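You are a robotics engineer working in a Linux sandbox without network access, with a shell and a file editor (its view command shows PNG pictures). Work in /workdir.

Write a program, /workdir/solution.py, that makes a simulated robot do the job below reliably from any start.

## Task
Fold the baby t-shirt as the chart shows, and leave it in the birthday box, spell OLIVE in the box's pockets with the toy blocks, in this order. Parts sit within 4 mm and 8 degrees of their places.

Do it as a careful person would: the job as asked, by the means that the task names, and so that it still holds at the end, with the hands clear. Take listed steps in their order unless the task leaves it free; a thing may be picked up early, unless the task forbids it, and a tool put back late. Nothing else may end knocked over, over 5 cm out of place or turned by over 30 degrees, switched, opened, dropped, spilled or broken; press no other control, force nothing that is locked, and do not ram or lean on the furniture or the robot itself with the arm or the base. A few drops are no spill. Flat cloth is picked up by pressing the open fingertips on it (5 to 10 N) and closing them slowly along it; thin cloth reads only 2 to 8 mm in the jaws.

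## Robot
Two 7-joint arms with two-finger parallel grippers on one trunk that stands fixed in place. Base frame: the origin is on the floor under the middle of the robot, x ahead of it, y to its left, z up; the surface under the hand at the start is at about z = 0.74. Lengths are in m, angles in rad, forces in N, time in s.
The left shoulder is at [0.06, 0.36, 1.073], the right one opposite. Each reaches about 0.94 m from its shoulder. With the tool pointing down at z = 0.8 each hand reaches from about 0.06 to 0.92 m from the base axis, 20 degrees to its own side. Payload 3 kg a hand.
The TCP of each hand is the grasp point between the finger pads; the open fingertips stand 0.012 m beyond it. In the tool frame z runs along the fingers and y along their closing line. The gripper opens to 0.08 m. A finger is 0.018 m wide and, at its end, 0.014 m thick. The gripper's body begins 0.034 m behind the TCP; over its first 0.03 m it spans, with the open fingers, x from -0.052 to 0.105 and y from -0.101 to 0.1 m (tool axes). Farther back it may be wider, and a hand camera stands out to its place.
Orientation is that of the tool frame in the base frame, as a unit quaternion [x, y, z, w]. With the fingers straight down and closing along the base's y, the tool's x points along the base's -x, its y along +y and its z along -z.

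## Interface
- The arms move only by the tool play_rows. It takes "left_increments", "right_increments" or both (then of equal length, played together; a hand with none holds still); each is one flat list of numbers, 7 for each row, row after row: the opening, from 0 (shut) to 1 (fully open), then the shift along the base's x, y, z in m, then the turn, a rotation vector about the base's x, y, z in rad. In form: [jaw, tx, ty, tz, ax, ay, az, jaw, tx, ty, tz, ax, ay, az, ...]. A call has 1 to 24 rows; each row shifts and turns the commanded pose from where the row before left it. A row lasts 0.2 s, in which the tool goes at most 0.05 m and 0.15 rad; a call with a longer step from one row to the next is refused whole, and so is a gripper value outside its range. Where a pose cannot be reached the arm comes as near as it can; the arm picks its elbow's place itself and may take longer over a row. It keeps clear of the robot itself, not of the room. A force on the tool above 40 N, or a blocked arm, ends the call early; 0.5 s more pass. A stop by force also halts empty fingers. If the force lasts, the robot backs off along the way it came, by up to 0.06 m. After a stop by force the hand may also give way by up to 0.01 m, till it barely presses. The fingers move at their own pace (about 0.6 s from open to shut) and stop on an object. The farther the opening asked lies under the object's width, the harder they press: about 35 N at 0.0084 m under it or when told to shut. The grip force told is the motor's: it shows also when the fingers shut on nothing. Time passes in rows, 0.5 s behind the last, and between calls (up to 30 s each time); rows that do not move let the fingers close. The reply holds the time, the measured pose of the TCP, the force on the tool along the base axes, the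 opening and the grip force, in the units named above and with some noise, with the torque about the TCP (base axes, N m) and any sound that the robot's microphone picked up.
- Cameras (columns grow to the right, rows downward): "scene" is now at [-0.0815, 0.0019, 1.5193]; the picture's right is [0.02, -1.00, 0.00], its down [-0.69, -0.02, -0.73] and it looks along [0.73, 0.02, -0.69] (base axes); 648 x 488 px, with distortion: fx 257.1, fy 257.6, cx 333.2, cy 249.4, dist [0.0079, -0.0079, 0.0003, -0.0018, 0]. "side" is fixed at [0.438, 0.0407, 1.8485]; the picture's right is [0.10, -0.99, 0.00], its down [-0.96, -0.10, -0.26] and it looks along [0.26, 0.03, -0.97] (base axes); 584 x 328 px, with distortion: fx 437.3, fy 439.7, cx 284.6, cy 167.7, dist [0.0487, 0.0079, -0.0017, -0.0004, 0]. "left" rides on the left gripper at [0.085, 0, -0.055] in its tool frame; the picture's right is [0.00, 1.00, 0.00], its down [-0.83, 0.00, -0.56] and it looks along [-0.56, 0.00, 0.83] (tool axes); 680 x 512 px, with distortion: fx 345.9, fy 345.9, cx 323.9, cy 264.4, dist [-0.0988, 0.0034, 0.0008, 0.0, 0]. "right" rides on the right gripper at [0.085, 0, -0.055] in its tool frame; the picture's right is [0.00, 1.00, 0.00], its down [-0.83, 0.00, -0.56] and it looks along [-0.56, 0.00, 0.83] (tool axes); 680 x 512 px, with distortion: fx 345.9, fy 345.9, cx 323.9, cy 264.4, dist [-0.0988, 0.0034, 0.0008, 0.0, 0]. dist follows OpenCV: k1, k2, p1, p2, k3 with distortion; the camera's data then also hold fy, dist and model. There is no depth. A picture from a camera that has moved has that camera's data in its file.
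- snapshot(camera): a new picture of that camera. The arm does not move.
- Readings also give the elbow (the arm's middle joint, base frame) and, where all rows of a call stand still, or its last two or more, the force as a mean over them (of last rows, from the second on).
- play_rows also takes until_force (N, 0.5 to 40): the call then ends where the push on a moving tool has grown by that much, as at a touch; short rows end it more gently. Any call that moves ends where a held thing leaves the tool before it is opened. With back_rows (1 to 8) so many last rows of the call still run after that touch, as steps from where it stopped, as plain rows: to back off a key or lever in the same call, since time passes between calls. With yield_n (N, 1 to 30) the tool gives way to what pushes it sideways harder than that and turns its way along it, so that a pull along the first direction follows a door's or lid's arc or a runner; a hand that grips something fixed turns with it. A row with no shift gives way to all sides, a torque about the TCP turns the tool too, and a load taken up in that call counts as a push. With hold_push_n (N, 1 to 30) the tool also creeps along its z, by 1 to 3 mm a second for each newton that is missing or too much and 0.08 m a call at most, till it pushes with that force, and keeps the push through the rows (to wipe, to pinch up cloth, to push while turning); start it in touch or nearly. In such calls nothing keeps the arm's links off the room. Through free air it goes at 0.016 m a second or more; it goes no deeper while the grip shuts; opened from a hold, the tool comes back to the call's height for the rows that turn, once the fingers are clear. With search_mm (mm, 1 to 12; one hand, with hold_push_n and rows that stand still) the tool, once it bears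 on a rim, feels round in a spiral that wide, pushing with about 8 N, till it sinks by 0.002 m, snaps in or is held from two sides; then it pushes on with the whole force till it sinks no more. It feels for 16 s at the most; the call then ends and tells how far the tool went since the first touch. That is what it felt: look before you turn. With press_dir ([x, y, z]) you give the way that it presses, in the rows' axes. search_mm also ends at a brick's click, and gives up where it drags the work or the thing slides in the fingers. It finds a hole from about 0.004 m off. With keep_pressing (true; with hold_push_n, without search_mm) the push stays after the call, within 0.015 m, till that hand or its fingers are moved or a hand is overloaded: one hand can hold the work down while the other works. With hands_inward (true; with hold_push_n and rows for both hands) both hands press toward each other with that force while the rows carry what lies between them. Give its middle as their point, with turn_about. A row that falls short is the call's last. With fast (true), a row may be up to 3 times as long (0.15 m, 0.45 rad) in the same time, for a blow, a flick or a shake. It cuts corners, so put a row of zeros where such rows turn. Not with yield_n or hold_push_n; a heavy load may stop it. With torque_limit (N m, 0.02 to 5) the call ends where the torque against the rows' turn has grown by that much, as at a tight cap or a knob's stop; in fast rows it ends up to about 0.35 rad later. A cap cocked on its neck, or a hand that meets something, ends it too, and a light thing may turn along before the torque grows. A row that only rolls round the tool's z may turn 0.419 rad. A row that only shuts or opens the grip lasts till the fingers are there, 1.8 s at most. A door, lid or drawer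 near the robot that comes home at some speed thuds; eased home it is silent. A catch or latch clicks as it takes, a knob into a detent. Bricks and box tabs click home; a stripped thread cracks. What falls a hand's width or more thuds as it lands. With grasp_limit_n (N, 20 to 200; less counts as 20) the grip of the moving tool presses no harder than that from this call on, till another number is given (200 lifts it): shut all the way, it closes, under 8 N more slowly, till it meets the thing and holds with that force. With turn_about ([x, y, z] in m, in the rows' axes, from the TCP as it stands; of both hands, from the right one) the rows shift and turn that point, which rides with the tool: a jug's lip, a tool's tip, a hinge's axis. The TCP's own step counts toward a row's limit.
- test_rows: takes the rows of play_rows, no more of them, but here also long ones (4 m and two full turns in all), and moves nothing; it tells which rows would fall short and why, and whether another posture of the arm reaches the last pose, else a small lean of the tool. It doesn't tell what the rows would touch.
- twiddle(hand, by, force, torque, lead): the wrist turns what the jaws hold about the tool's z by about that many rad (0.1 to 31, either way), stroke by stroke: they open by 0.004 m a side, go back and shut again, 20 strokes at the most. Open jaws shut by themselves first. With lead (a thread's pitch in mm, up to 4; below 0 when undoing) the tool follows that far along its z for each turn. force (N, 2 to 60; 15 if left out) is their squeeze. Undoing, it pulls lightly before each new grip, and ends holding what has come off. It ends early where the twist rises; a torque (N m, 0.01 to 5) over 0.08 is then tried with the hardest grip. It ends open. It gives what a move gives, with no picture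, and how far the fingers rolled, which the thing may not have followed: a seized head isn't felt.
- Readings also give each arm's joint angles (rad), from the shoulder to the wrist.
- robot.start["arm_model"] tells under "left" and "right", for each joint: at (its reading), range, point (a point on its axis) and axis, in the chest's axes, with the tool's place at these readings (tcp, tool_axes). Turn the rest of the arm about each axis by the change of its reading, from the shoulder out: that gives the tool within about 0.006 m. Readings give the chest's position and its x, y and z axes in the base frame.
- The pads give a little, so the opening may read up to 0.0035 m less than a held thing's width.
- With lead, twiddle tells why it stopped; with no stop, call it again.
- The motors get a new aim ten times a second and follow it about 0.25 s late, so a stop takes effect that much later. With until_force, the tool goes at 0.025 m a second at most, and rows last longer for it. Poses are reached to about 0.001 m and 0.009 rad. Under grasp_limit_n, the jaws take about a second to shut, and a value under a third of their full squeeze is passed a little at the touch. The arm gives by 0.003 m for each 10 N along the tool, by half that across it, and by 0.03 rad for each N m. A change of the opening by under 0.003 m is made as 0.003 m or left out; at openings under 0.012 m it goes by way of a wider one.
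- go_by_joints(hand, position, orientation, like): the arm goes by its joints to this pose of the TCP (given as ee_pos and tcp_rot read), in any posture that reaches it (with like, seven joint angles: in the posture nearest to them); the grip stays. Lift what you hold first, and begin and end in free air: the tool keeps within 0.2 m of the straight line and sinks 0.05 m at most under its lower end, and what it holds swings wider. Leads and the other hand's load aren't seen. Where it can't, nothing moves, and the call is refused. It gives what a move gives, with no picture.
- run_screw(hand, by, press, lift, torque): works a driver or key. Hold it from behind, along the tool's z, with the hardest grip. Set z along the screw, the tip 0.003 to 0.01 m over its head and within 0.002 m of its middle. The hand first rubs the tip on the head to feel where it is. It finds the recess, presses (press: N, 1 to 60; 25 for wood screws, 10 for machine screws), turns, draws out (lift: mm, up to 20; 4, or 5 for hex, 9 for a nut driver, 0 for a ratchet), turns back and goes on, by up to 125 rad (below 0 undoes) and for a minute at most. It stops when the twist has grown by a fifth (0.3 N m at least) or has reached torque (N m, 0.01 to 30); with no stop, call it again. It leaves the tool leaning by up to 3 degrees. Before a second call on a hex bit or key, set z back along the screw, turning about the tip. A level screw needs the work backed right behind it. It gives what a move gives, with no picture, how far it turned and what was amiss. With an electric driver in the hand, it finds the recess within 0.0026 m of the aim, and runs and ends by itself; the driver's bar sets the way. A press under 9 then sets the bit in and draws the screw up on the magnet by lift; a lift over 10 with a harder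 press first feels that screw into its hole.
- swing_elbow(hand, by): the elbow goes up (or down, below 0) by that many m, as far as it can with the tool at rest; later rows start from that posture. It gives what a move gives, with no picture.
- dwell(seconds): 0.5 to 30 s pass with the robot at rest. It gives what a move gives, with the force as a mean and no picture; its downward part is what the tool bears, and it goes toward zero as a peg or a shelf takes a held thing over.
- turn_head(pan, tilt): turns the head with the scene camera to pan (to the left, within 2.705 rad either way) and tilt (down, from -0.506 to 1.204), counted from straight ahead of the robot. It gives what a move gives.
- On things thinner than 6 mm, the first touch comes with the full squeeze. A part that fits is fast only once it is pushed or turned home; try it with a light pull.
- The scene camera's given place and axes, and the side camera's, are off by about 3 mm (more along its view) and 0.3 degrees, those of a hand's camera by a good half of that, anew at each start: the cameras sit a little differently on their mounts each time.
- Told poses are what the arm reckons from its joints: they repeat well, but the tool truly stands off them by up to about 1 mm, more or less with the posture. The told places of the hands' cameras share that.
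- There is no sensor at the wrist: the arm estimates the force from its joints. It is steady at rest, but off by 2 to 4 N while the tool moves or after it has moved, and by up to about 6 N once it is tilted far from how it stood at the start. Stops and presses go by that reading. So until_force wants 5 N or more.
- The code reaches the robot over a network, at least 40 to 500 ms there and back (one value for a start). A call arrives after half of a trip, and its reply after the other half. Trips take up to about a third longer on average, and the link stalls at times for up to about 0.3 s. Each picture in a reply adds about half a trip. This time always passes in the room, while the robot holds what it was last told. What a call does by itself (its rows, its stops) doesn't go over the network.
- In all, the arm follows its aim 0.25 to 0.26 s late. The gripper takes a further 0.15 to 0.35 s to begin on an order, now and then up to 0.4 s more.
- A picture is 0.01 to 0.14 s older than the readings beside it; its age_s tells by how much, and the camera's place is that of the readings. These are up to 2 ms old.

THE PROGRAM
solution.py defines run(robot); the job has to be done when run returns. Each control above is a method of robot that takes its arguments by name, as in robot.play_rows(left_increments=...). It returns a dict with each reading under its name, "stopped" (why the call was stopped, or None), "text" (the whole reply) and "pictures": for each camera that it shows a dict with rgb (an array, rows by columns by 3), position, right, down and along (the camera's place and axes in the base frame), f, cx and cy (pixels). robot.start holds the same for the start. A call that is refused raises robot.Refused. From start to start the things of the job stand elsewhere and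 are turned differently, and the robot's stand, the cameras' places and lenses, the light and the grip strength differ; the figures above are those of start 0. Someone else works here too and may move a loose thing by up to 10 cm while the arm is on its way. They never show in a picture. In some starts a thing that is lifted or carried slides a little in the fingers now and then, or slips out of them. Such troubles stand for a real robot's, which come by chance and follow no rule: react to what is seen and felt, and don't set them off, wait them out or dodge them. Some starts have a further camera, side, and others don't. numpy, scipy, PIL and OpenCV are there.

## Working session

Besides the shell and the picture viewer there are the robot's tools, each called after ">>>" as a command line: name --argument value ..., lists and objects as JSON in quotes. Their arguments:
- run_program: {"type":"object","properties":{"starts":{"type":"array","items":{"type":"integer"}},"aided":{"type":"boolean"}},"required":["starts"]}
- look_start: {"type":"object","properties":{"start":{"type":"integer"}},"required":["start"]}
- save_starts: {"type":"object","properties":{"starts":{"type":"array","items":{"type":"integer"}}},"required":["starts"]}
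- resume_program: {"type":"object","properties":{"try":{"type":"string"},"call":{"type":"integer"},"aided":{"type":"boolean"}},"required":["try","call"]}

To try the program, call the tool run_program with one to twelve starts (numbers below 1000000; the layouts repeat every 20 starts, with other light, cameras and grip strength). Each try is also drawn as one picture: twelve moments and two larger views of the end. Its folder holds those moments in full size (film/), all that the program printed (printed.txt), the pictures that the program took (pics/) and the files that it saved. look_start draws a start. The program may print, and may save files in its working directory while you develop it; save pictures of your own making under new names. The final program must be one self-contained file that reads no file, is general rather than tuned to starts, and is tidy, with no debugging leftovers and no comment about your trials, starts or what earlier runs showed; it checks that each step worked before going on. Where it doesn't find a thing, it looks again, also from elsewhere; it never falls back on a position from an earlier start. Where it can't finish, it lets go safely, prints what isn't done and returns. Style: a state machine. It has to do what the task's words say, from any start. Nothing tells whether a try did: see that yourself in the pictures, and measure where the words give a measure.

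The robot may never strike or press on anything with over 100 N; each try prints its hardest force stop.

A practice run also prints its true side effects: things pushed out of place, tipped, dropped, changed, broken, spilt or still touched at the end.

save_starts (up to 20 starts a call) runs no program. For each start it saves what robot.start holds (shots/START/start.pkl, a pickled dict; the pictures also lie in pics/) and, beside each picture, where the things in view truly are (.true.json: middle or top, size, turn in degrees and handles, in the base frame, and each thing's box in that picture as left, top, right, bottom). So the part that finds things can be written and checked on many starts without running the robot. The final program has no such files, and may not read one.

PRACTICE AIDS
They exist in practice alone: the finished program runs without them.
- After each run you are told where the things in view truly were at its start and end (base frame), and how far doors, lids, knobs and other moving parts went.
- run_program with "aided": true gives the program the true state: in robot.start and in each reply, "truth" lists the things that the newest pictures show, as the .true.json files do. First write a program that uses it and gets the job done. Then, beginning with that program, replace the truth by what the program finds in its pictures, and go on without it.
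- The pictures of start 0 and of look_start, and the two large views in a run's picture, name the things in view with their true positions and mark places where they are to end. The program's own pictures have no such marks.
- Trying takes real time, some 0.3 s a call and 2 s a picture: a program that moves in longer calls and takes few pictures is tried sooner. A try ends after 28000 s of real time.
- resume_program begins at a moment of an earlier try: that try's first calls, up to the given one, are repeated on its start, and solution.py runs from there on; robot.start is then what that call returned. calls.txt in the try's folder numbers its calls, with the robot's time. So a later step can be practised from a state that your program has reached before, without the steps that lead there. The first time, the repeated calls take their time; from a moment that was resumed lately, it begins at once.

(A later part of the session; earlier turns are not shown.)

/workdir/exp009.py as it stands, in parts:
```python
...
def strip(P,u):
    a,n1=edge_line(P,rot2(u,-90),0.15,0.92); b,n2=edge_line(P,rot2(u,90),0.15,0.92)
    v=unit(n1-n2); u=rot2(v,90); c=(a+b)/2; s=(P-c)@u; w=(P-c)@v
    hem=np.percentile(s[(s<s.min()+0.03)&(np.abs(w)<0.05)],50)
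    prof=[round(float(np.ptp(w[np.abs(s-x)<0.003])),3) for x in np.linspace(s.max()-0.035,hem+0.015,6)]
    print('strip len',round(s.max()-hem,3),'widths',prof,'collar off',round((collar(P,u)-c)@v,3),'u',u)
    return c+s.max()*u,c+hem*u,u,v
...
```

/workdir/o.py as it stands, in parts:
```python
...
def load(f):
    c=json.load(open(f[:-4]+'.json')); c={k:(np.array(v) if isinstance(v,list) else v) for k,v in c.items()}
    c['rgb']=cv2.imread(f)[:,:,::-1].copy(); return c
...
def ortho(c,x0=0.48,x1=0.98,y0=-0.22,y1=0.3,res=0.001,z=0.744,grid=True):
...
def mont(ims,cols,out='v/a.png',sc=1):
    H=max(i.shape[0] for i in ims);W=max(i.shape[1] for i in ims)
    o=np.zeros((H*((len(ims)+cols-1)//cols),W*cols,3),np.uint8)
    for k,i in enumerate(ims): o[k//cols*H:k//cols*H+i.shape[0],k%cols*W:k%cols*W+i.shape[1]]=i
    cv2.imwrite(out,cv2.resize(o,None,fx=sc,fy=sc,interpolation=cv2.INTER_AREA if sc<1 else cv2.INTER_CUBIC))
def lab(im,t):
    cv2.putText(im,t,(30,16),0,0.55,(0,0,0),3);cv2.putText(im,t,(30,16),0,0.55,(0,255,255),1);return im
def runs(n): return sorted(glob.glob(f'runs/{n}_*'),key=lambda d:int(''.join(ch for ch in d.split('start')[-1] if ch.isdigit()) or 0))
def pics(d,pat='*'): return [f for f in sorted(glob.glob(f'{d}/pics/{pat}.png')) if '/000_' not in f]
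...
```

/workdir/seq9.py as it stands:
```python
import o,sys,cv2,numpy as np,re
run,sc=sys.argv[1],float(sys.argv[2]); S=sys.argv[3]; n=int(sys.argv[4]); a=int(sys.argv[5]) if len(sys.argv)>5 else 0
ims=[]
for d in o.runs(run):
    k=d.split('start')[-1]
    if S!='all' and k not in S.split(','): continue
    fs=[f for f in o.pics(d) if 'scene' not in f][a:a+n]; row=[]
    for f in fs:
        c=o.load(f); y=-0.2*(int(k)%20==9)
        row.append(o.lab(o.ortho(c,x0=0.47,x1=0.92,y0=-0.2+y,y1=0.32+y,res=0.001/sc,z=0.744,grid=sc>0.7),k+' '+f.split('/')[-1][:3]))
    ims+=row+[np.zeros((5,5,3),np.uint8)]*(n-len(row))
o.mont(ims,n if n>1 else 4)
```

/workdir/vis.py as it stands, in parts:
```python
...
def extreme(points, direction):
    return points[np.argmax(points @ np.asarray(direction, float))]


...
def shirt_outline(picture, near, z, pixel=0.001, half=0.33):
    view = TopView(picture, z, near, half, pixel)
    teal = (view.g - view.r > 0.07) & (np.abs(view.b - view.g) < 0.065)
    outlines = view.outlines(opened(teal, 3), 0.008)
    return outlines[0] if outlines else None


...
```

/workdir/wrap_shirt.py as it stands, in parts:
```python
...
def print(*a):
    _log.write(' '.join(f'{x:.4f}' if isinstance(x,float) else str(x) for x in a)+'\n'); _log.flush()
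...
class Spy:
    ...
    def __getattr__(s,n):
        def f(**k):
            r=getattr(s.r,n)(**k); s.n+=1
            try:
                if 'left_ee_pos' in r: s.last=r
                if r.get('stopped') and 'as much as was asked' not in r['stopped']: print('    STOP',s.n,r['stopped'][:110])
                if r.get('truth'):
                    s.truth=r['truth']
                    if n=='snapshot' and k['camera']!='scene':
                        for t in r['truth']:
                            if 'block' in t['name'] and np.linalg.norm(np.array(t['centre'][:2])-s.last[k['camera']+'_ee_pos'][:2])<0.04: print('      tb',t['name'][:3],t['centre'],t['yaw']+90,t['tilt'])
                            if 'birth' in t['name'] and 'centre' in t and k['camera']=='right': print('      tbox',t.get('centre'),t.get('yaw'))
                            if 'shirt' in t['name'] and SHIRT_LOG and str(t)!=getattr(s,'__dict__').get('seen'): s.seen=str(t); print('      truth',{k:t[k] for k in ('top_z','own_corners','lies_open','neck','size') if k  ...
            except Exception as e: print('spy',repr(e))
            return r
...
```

```bash
cd /workdir; cat > sm.py <<'E'
import sys,re,o
run,S=sys.argv[1:3]
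for d in o.runs(run):
    k=d.split('start')[-1]
    if S!='all' and k not in S.split(','): continue
    out=f'== {k}'
    for l in open(d+'/log.txt'):
        l=l.rstrip()
        if re.match(r'\d+ s: ',l):
            st=l.split(': ')[1]
            if st=='survey': break
            out+='\n  '+st
        elif l.startswith('    pinch'): out+=' P('+','.join(h[0]+str(int(round(float(w)*1e4)))+('w' if float(g)<12 else '') for h,w,g in re.findall(r"'(\w+)': \(array\(\[[^\]]*\]\), ([0-9.]+), ([0-9.]+)",l))+')'
        elif l.startswith('    laid'): out+=' L('+','.join(h[0]+str(int(round(float(w)*1e4))) for h,w,g in re.findall(r"'(\w+)': \(array\(\[[^\]]*\]\), ([0-9.]+), ([0-9.]+)",l))+')'
        elif l.startswith('    hem'): a=l.split(); out+=' hem %d sh %.2f'%(float(a[1])*1e3,float(a[2]))
        elif l.startswith('    flat'):
            m=re.match(r'\s*flat \[(.*?)\] (\S+) (\S+) far \[(.*)\]',l); f=[float(x) for x in m[4].split()]
            out+=' a%.0f'%float(m[2])+(' sh %.2f far '%float(m[3])+' '.join('%d'%round(x*1e3) for x in f) if st!='spread' else '')
        elif l.startswith('    side'): out+=' side '+' '.join('%d'%round(float(x)*1e3) for x in re.findall(r'-?\d\.\d+',l))
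        elif l.startswith('    band') or l.startswith('    final'):
            m=re.match(r'\s*\w+ \[(.*?)\] (\S+) length (\S+) widths \[(.*)\](.*)',l)
            out+=' a%.0f L%d W '%(float(m[2]),round(float(m[3])*1e3))+' '.join('%d'%round(float(x)*1e3) for x in m[4].split())+(' B'+m[5] if m[5] else '')
        elif 'truth' in l or 'tbox' in l or l.startswith('    box') or l.startswith('exp') or l.startswith('real'): pass
        else: out+=' | '+l.strip()[:100]
    print(out.replace('\n  spread','; spread'))
E
python3 sm.py 023 0,1,2,3,4,5,6,8,10,29,49; cat runs/023_start9/log.txt | cut -c1-420
```

```text
== 0
  open_heap P(l18,r30); spread a101 hem 183 sh 0.62 P(l24,r41w); spread a103 hem 214 sh 0.66 P(l20,r34); spread a100 hem 220 sh 0.90 P(l20,r26w); spread a97 hem 248 sh 0.64 P(l23,r24); spread a98 hem 246 sh 0.70 P(l24,r24); spread a99 hem 249 sh 0.67 P(l26,r24); spread a98 hem 249 sh 0.64 P(l22,r23); spread a99 hem 247 sh 0.67 P(l25,r24); spread a100 hem 248 sh 0.59 P(l26,r30); spread a100 hem 246 sh 0.57 P(l31,r31); spread a95 hem 244 sh 0.50 | the shirt does not come to lie flat; spread a99 hem 243 sh 0.47 | the shirt does not come to lie flat; spread a99 hem 244 sh 0.48 | the shirt does not come to lie flat; spread a100 hem 243 sh 0.48 | the shirt does not come to lie flat; spread a98 hem 244 sh 0.48 | the shirt does not come to lie flat; spread a96 hem 243 sh 0.49 | the shirt does not come to lie flat; spread a101 hem 243 sh 0.51 | the shirt does not come to lie flat; spread a96 hem 244 sh 0.48 | the shirt does not come to lie flat; spread a96 hem 245 sh 0.49 side 180 110 70 63 P(l29,r28)
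  draw_in a101 sh 0.45 far 45 42 40 36 31 23
  draw_in a99 sh 0.52 far 66 58 48 38 26 11 side 191 45 90 80 P(l26)
  turn_strip a88 L334 W 138 138 137 155 171 182 56
  draw_in a67 sh 0.45 far -43 -17 4 23 45 60 side 164 118 90 80 P(l19,r22)
  turn_strip a79 L332 W 47 56 96 120 122 133 103
  turn_strip a24 L335 W 54 68 105 134 139 139 115 P(l14,r18) | STOP 142 stopped in row 17 (left hand): the held thing left the tool; the commanded pose is now the  | stopped in row 17 (left hand): the held thing left the tool; the commanded pose is now the measured  | Traceback (most recent call last): | File "solution.py", line 1478, in run | else: job.run(job.open_heap) | ~~~~~~~^^^^^^^^^^^^^^^ | File "solution.py", line 745, in run | raise Trouble(f"too many tries; the last step was {state.__name__}") | <run_path>.Trouble: too many tries; the last step was turn_strip | 
== 1
  open_heap P(l17,r42w); spread a100 hem 183 sh 0.59 P(l23,r34); spread a103 hem 237 sh 0.79 P(l19,r25); spread a102 hem 222 sh 0.93 P(l19,r40w); spread a102 hem 238 sh 1.00 P(l23,r23); spread a99 hem 222 sh 0.95 P(l25,r19); spread a99 hem 243 sh 0.66 P(l27,r19); spread a97 hem 248 sh 0.58 P(l32w,r29); spread a100 hem 251 sh 0.58 P(l25,r21); spread a97 hem 246 sh 0.53 P(l38,r29); spread a100 hem 250 sh 0.55 P(l32,r29); spread a98 hem 247 sh 0.51 | the shirt does not come to lie flat; spread a99 hem 249 sh 0.51 | the shirt does not come to lie flat; spread a98 hem 249 sh 0.50 | the shirt does not come to lie flat; spread a99 hem 248 sh 0.50 | the shirt does not come to lie flat; spread a99 hem 247 sh 0.52 | the shirt does not come to lie flat; spread a98 hem 247 sh 0.50 | the shirt does not come to lie flat; spread a99 hem 250 sh 0.51 | the shirt does not come to lie flat; spread a99 hem 250 sh 0.50 | the shirt does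 not come to lie flat; spread a98 hem 247 sh 0.50 side 185 112 70 63 P(l29,r29)
  draw_in a106 sh 0.45 far 54 56 47 40 29 12
  draw_in a103 sh 0.47 far 60 58 38 21 0 -22 side 191 80 90 80 P(l19)
  turn_strip a87 L324 W 140 140 142 158 175 138 62
  draw_in a63 sh 0.28 far -36 -12 6 27 48 59 side 163 -12 90 80 P(l21)
  turn_strip a73 L325 W 43 54 113 154 165 180 55
  draw_in | the shirt is shorter than it should be | Traceback (most recent call last): | File "solution.py", line 1478, in run | else: job.run(job.open_heap) | ~~~~~~~^^^^^^^^^^^^^^^ | File "solution.py", line 745, in run | raise Trouble(f"too many tries; the last step was {state.__name__}") | <run_path>.Trouble: too many tries; the last step was draw_in | 
== 2
  open_heap P(l18,r35); spread a99 hem 198 sh 0.61 P(l21,r35); spread a103 hem 235 sh 0.85 P(l18,r18); spread a96 hem 252 sh 0.88 P(l18,r21); spread a98 hem 251 sh 0.83 P(l18,r28); spread a97 hem 249 sh 0.77 P(l21,r32); spread a98 hem 251 sh 0.81 side 189 113 70 63 P(l21,r21)
  draw_in a93 sh 0.67 far 41 44 49 54 57 62
  draw_in a99 sh 0.66 far 69 67 64 62 57 53 side 187 79 86 80 P(l0) | a pinch missed the cloth
  draw_in a100 sh 0.68 far 65 64 62 61 56 53
  draw_in a93 sh 0.63 far 67 65 61 59 53 50 side 196 91 88 80 P(l21)
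  turn_strip a85 L339 W 137 145 149 162 178 185 194
  draw_in a74 sh 0.60 far -4 11 26 41 59 67 side 132 116 90 73 P(l35,r21)
  turn_strip a84 L339 W 75 90 109 124 132 142 148
  turn_strip a24 L342 W 80 95 112 127 137 145 148 P(l24,r21)
  turn_packet a21 L169 W 136 132 134 135 136 138 140
  turn_packet a174 L172 W 140 140 141 141 140 141 140 P(l63,r59) L(l59,r56)
  check a2 L187 W 121 134 151 151 142 138 133 B 0.1529
== 3
  open_heap P(l19,r38); spread a102 hem 189 sh 0.66 P(l23,r30w); spread a104 hem 204 sh 0.71 P(l23,r23w); spread a96 hem 244 sh 0.82 P(l19,r27); spread a97 hem 247 sh 0.68 P(l19,r34); spread a100 hem 241 sh 0.60 P(l19,r27w); spread a99 hem 249 sh 0.48 P(l23,r42w); spread a98 hem 242 sh 0.47 P(l27,r30); spread a99 hem 247 sh 0.50 P(l34w,r42w); spread a100 hem 240 sh 0.46 P(l38w,r23); spread a96 hem 251 sh 0.45 P(l27,r34w); spread a98 hem 249 sh 0.45 | the shirt does not come to lie flat; spread a96 hem 247 sh 0.44 | the shirt does not come to lie flat; spread a98 hem 247 sh 0.45 | the shirt does not come to lie flat; spread a98 hem 247 sh 0.45 | the shirt does not come to lie flat; spread a96 hem 246 sh 0.44 | the shirt does not come to lie flat; spread a96 hem 248 sh 0.43 | the shirt does not come to lie flat; spread a99 hem 247 sh 0.45 | the shirt does not come to lie flat; spread a96 hem 249 sh 0.44 | the shirt does not come to lie flat; spread a97 hem 248 sh 0.44 | the shirt does not come to lie flat | Traceback (most recent call last): | File "solution.py", line 1478, in run | else: job.run(job.open_heap) | ~~~~~~~^^^^^^^^^^^^^^^ | File "solution.py", line 745, in run | raise Trouble(f"too many tries; the last step was {state.__name__}") | <run_path>.Trouble: too many tries; the last step was spread | 
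== 4
  open_heap P(l20,r35w); spread a98 hem 188 sh 0.70 P(l23,r27); spread a101 hem 217 sh 0.89 P(l20,r35); spread a97 hem 239 sh 0.98 P(l20,r27); spread a97 hem 244 sh 0.98 side 187 116 70 63 P(l20,r23)
  draw_in a97 sh 0.89 far 66 65 65 65 63 60
  draw_in a92 sh 0.95 far 75 75 74 71 71 66 side 196 117 78 73 P(l27w,r23)
  turn_strip a92 L347 W 133 138 141 143 142 137 129
  turn_strip a26 L339 W 136 142 142 145 145 146 140 P(l27,r27)
  turn_packet a24 L168 W 138 138 142 144 147 149 150
  turn_packet a176 L178 W 143 141 144 146 145 149 147 P(l74w,r70) L(l78,r66)
  check a1 L184 W 153 157 156 152 150 147 144 B 0.1577
== 5
  open_heap P(l18,r39); spread a97 hem 203 sh 0.70 P(l18,r31); spread a95 hem 215 sh 0.78 P(l21,r31); spread a98 hem 246 sh 0.95 side 186 117 70 63 P(l21,r26)
  draw_in a96 sh 0.91 far 51 52 54 56 54 56
  draw_in a94 sh 0.92 far 69 68 65 64 60 59 side 189 120 85 80 P(l18,r26)
  turn_strip a93 L344 W 134 138 137 139 132 125 120
  turn_strip a25 L343 W 135 138 136 139 135 132 126 P(l18,r29)
  turn_packet a29 L170 W 134 134 134 138 139 140 146
  turn_packet a174 L174 W 134 135 136 139 139 137 144 P(l73,r65) L(l73,r65)
  check a2 L181 W 151 153 149 146 143 142 142 B 0.1536
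== 6
  open_heap P(l16,r47w); spread a95 hem 188 sh 0.70 P(l18,r23); spread a102 hem 240 sh 0.98 P(l18,r23); spread a100 hem 237 sh 0.97 P(l21,r0) | a pinch missed the cloth; spread a100 hem 246 sh 0.99 side 187 116 70 63 P(l18,r21)
  draw_in a100 sh 0.98 far 52 54 55 59 59 59
  draw_in a94 sh 0.96 far 60 61 60 59 58 61 side 200 118 90 78 P(l18,r18)
  turn_strip a95 L343 W 133 139 141 143 140 139 138
  turn_strip a25 L342 W 133 140 142 144 141 141 142 P(l23,r26)
  turn_packet a26 L168 W 143 144 144 145 144 147 147
  turn_packet a176 L175 W 147 146 146 146 146 148 146 P(l49,r60) L(l47,r57)
  check a1 L176 W 144 162 157 153 147 143 142 B 0.1621
== 8
  open_heap P(l19,r48); spread a95 hem 191 sh 0.72 P(l22,r33w); spread a102 hem 240 sh 0.99 P(l19,r26); spread a100 hem 260 sh 0.89 side 187 118 70 63 P(l30w,r22)
  draw_in a98 sh 0.86 far 47 51 55 58 57 59
  draw_in a96 sh 0.71 far 60 63 62 61 58 56 side 197 126 90 80 P(l19,r22)
  turn_strip a95 L346 W 126 142 143 140 137 133 128
  turn_strip a23 L350 W 128 142 143 140 137 135 126 P(l11,r19) | STOP 53 stopped in row 3 (left hand): the held thing left the tool; the commanded pose is now the me | stopped in row 3 (left hand): the held thing left the tool; the commanded pose is now the measured o
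  turn_strip a23 L341 W 127 140 142 141 141 138 95 P(l0,r26) | a pinch missed the cloth
  turn_strip a25 L340 W 128 141 143 142 140 139 69 P(l0,r26) | a pinch missed the cloth
  turn_strip a28 L334 W 128 141 144 142 141 135 61 P(l0,r0) | a pinch missed the cloth
  turn_strip a29 L320 W 128 141 143 142 143 129 46 P(l0,r0) | a pinch missed the cloth
  turn_strip a27 L304 W 128 140 143 141 143 136 63 P(l0,r0) | a pinch missed the cloth
  turn_strip a30 L295 W 129 141 144 142 141 124 37 P(l0,r0) | a pinch missed the cloth
  turn_strip a30 L256 W 128 141 145 147 150 95 53 P(l0,r0) | a pinch missed the cloth
  turn_strip a25 L240 W 127 139 143 145 150 131 52 P(l0,r0) | a pinch missed the cloth | Traceback (most recent call last): | File "solution.py", line 1478, in run | else: job.run(job.open_heap) | ~~~~~~~^^^^^^^^^^^^^^^ | File "solution.py", line 745, in run | raise Trouble(f"too many tries; the last step was {state.__name__}") | <run_path>.Trouble: too many tries; the last step was turn_strip | 
== 10
  open_heap P(l16,r40); spread a95 hem 189 sh 0.68 P(l18,r25); spread a102 hem 229 sh 0.95 P(l18,r34); spread a102 hem 231 sh 0.99 P(l18,r29); spread a103 hem 221 sh 0.92 P(l18,r41w); spread a105 hem 215 sh 0.88 P(l17,r29); spread a107 hem 198 sh 0.83 P(l18,r19); spread a99 hem 253 sh 0.53 P(l20,r22); spread a97 hem 253 sh 0.47 P(l23,r23); spread a97 hem 252 sh 0.48 P(l23,r23); spread a97 hem 248 sh 0.45 P(l25,r24); spread a97 hem 245 sh 0.48 | the shirt does not come to lie flat; spread a99 hem 249 sh 0.50 | the shirt does not come to lie flat; spread a97 hem 247 sh 0.48 | the shirt does not come to lie flat; spread a97 hem 247 sh 0.48 | the shirt does not come to lie flat; spread a97 hem 246 sh 0.48 | the shirt does not come to lie flat; spread a98 hem 247 sh 0.49 | the shirt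 does not come to lie flat; spread a99 hem 247 sh 0.48 | the shirt does not come to lie flat; spread a98 hem 247 sh 0.49 | the shirt does not come to lie flat; spread a97 hem 247 sh 0.48 side 186 113 70 63 P(l28,r24)
  draw_in a114 sh 0.30 far 47 42 30 14 -3 -24
  draw_in a99 sh 0.47 far 75 60 41 17 -9 -38 side 190 82 90 80 P(l17)
  turn_strip a82 L328 W 150 144 131 144 166 109 63
  turn_strip a23 L333 W 150 145 133 136 164 101 63 P(l24,r46w)
  turn_packet a44 L155 W 169 158 154 148 132 93 59
  turn_packet a181 L170 W 166 170 160 152 118 86 47 P(l34,r46) L(l32,r47)
  check a23 L159 W 141 143 148 149 134 135 115 B 0.1548
== 29
  open_heap P(l13,r32); spread a95 hem 174 sh 0.70 P(l0,r29) | a pinch missed the cloth; spread a97 hem 172 sh 0.66 P(l16,r35) | STOP 19 stopped in row 11 (left hand): the held thing left the tool; the commanded pose is now the m | stopped in row 11 (left hand): the held thing left the tool; the commanded pose is now the measured ; spread | the shirt is shorter than it should be; spread | the shirt is shorter than it should be; spread | the shirt is shorter than it should be; spread | the shirt is shorter than it should be; spread | the shirt is shorter than it should be; spread | the shirt is shorter than it should be; spread | the shirt is shorter than it should be | Traceback (most recent call last): | File "solution.py", line 1478, in run | else: job.run(job.open_heap) | ~~~~~~~^^^^^^^^^^^^^^^ | File "solution.py", line 745, in run | raise Trouble(f"too many tries; the last step was {state.__name__}") | <run_path>.Trouble: too many tries; the last step was spread | 
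== 49
  open_heap P(l19,r33); spread a106 hem 199 sh 0.62 P(l22,r30); spread a111 hem 244 sh 0.99 side 189 119 70 63 P(l22,r22)
  draw_in a111 sh 0.80 far 49 51 52 54 54 56
  draw_in a92 sh 0.93 far 58 58 58 57 57 60 side 200 117 90 80 P(l22,r19)
  turn_strip a93 L344 W 128 133 137 140 140 138 137
  turn_strip a23 L346 W 128 135 137 139 140 138 138 P(l22,r22) | a hand fell short of its pose
  turn_strip a17 L306 W 129 134 138 141 142 141 129 P(l30,r30) | a hand fell short of its pose
  turn_strip a14 L279 W 129 134 136 139 140 140 135 P(l22,r22)
  turn_packet a16 L152 W 144 144 145 144 146 149 146
  turn_packet a176 L161 W 149 148 147 146 146 148 147 P(r41) L(r37)
  check a-4 L164 W 135 139 144 142 140 141 142 B 0.1452
exp 9 {}
posture 0.7000 -0.0740 22 8 {'left': array([-3.,  6., 30.]), 'right': array([-1., -0., 20.])} [0.2698, 0.204, 1.2693] [0.285, -0.32, 1.3062]
     every row is in reach
posture 0.7000 -0.0740 35 8 {'left': array([-12.,  16.,  50.]), 'right': array([ 0.,  1., 20.])} [0.258, 0.193, 1.2709] [0.3029, -0.3621, 1.2909]
     left hand would fall short: row 1 (row 1: the arm would meet the other arm; short by 0.016 m and 0.0 rad; another posture of the arm reaches the last pose)
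posture 0.7000 -0.0740 10 8 {'left': array([ 0.,  0., -0.]), 'right': array([-1.,  1., -1.])} [0.2841, 0.2111, 1.2579] [0.2999, -0.333, 1.293]
     every row is in reach
posture 0.7000 -0.0500 0 8 {'left': array([ 0.,  0., -0.]), 'right': array([-0.,  1.,  0.])} [0.287, 0.234, 1.2711] [0.298, -0.3057, 1.2901]
     every row is in reach
posture 0.7300 -0.0740 22 8 {'left': array([ 0.,  1., -0.]), 'right': array([-1., -1.,  0.])} [0.288, 0.1909, 1.2349] [0.3151, -0.353, 1.2761]
     every row is in reach
posture 0.7000 -0.0740 22 14 {'left': array([-0.,  0.,  0.]), 'right': array([0., 1., 0.])} [0.278, 0.1929, 1.2499] [0.308, -0.361, 1.2851]
     every row is in reach
posture 0.7000 -0.1100 35 10 {'left': array([-8.,  9., 37.]), 'right': array([-0.,  1., 21.])} [0.26, 0.167, 1.2449] [0.3008, -0.397, 1.29]
     every row is in reach
posture 0.7000 -0.1100 45 8 {'left': array([-14.,  15.,  50.]), 'right': array([-1.,  1., 20.])} [0.3359, 0.2368, 1.197] [0.3121, -0.449, 1.2601]
     left hand would fall short: row 1, 2, 3, 4, 5, 6 (row 1: the arm would meet the other arm; short by 0.016 m and 0.0 rad; another posture of the arm reaches the last pose)
posture 0.7000 -0.0500 22 Trouble('a hand fell short of its pose')
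real 68.5767
```

```bash
cd /workdir; python3 seq9.py 023 0.42 0,1,2,3,4,10,8 9
```

```text
(no output)
```

View /workdir/v/a.png

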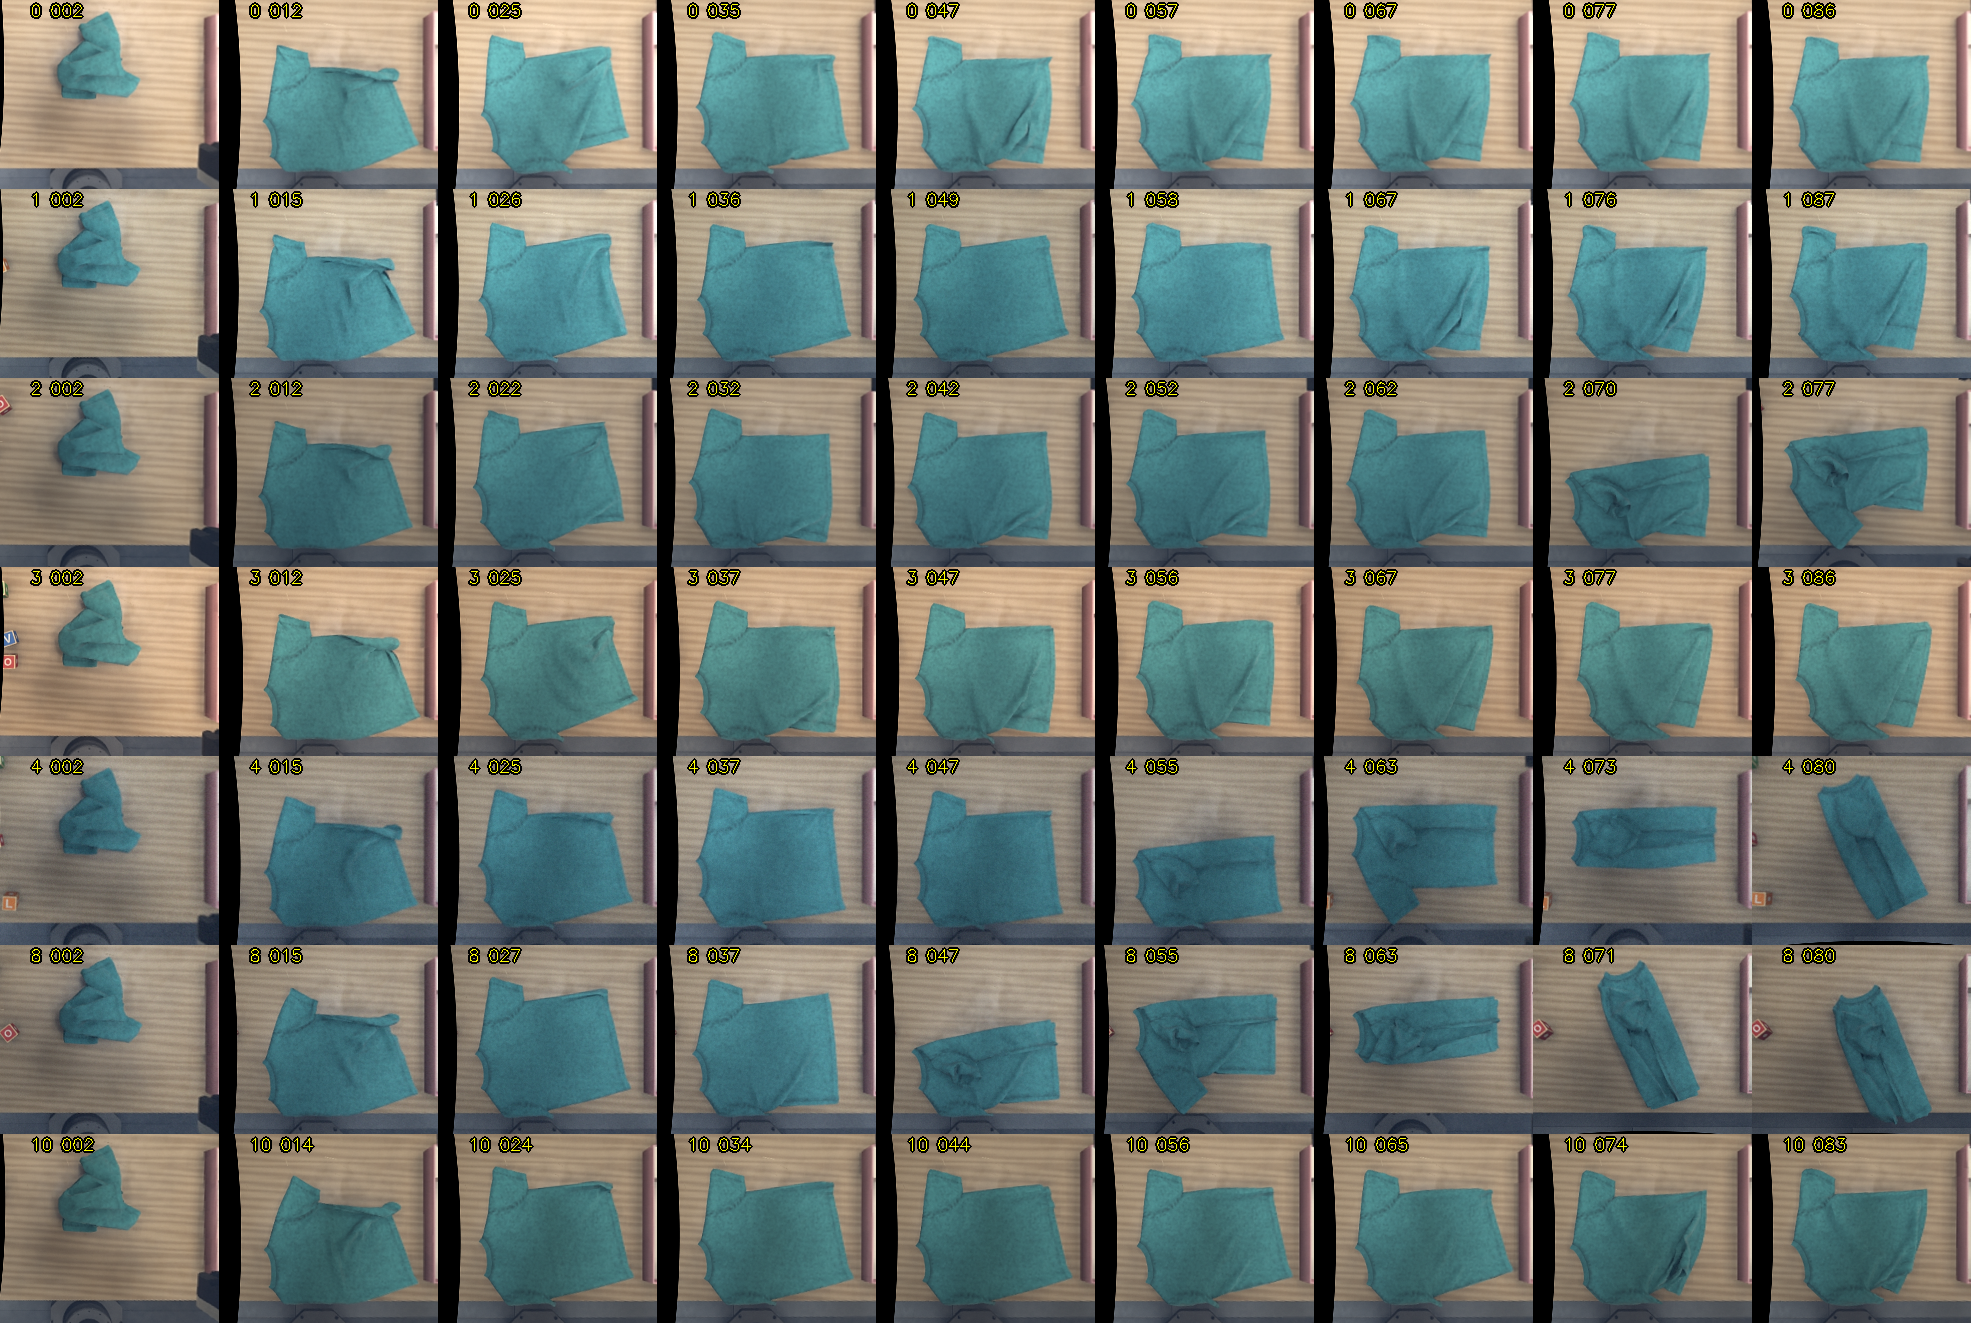

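```bash
cd /workdir; cat > tf3.py <<'E'
import o,re,sys,numpy as np,cv2
import vis as S
ims=[]
for run,ks,idx in (('023','0',(1,3,4)),('023','10',(1,4,6,7)),('022','1',(1,2)),('022','5',(4,)),('022','11',(2,5))):
    d=f'runs/{run}_start{ks}'; L=open(d+'/log.txt').read().split('\n')
    T=[eval(l.split('truth')[1]) for l in L if 'own_corners' in l]; fs=[f for f in o.pics(d) if 'scene' not in f]
    for i in idx:
        c=o.load(fs[i]); res=0.0006; im=o.ortho(c,x0=0.5,x1=0.84,y0=-0.17,y1=0.1,res=res,z=0.746,grid=False)
        im=cv2.convertScaleAbs(im,alpha=1.7,beta=-70)
        for p in T[i]['own_corners'][:2]: cv2.circle(im,(int((0.1-p[1])/res),int((0.84-p[0])/res)),4,(0,0,255),1); cv2.putText(im,'%d'%((p[2]-0.74)*1000),(int((0.1-p[1])/res)+8,int((0.84-p[0])/res)),0,0.5,(0,0,255),1)
        ims.append(o.lab(im,f'{run} {ks} r{i}'))
o.mont(ims,4)
for run in ('018','023'):
  for d in o.runs(run):
    L=open(d+'/log.txt').read().split('\n'); T=[eval(l.split('truth')[1]) for l in L if 'own_corners' in l]; fs=[f for f in o.pics(d) if 'scene' not in f]
    if len(fs)<2: continue
    t=[t for t in T if t['lies_open']>0.5][0]; c=np.array(t['own_corners'])
    ol=S.shirt_outline(o.load(fs[1]),np.array(t['neck'][:2])+(0.05,-0.17),0.744); p=S.extreme(ol,(-0.8,-1))
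    print(d[5:],'near corner true',c[1],'off',((c[1,:2]-p)*1000).round(),'sleeve',c[2])
E
python3 tf3.py
```

```text
018_start0 near corner true [ 0.579 -0.155  0.742] off [-1. -3.] sleeve [0.509 0.073 0.646]
018_start1 near corner true [ 0.567 -0.153  0.742] off [ 1. -2.] sleeve [0.508 0.077 0.637]
018_start2 near corner true [ 0.566 -0.141  0.742] off [-1. -4.] sleeve [0.509 0.089 0.645]
018_start3 near corner true [ 0.576 -0.158  0.744] off [ 2. -1.] sleeve [0.508 0.068 0.642]
018_start4 near corner true [ 0.573 -0.157  0.745] off [-3.  0.] sleeve [0.508 0.074 0.645]
018_start5 near corner true [ 0.567 -0.147  0.743] off [-3. -6.] sleeve [0.509 0.085 0.642]
018_start6 near corner true [ 0.572 -0.142  0.742] off [1. 1.] sleeve [0.51  0.084 0.642]
018_start8 near corner true [ 0.57  -0.147  0.745] off [-0.  1.] sleeve [0.509 0.087 0.645]
018_start9 near corner true [ 0.547 -0.32   0.749] off [-1.  5.] sleeve [ 0.511 -0.094  0.621]
018_start10 near corner true [ 0.567 -0.147  0.747] off [-2.  0.] sleeve [0.509 0.085 0.64 ]
018_start29 near corner true [ 0.537 -0.324  0.747] off [2. 4.] sleeve [ 0.509 -0.091  0.616]
018_start49 near corner true [ 0.548 -0.34   0.746] off [1. 2.] sleeve [ 0.508 -0.114  0.615]
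023_start0 near corner true [ 0.577 -0.155  0.743] off [-2. -2.] sleeve [0.51  0.073 0.645]
023_start1 near corner true [ 0.58  -0.147  0.742] off [ 1. -2.] sleeve [0.509 0.078 0.643]
023_start2 near corner true [ 0.567 -0.141  0.743] off [-1. -3.] sleeve [0.508 0.09  0.645]
023_start3 near corner true [ 0.572 -0.153  0.751] off [7. 2.] sleeve [0.51  0.074 0.641]
023_start4 near corner true [ 0.568 -0.15   0.746] off [-1.  1.] sleeve [0.509 0.085 0.645]
023_start5 near corner true [ 0.564 -0.149  0.742] off [-3. -6.] sleeve [0.508 0.085 0.643]
023_start6 near corner true [ 0.568 -0.151  0.748] off [-0.  1.] sleeve [0.508 0.082 0.644]
023_start8 near corner true [ 0.569 -0.15   0.745] off [1. 1.] sleeve [0.509 0.084 0.645]
023_start10 near corner true [ 0.563 -0.151  0.746] off [-4.  0.] sleeve [0.507 0.085 0.642]
023_start29 near corner true [ 0.582 -0.324  0.746] off [6. 4.] sleeve [ 0.508 -0.106  0.637]
023_start49 near corner true [ 0.575 -0.347  0.746] off [-2. -1.] sleeve [ 0.508 -0.127  0.633]
```

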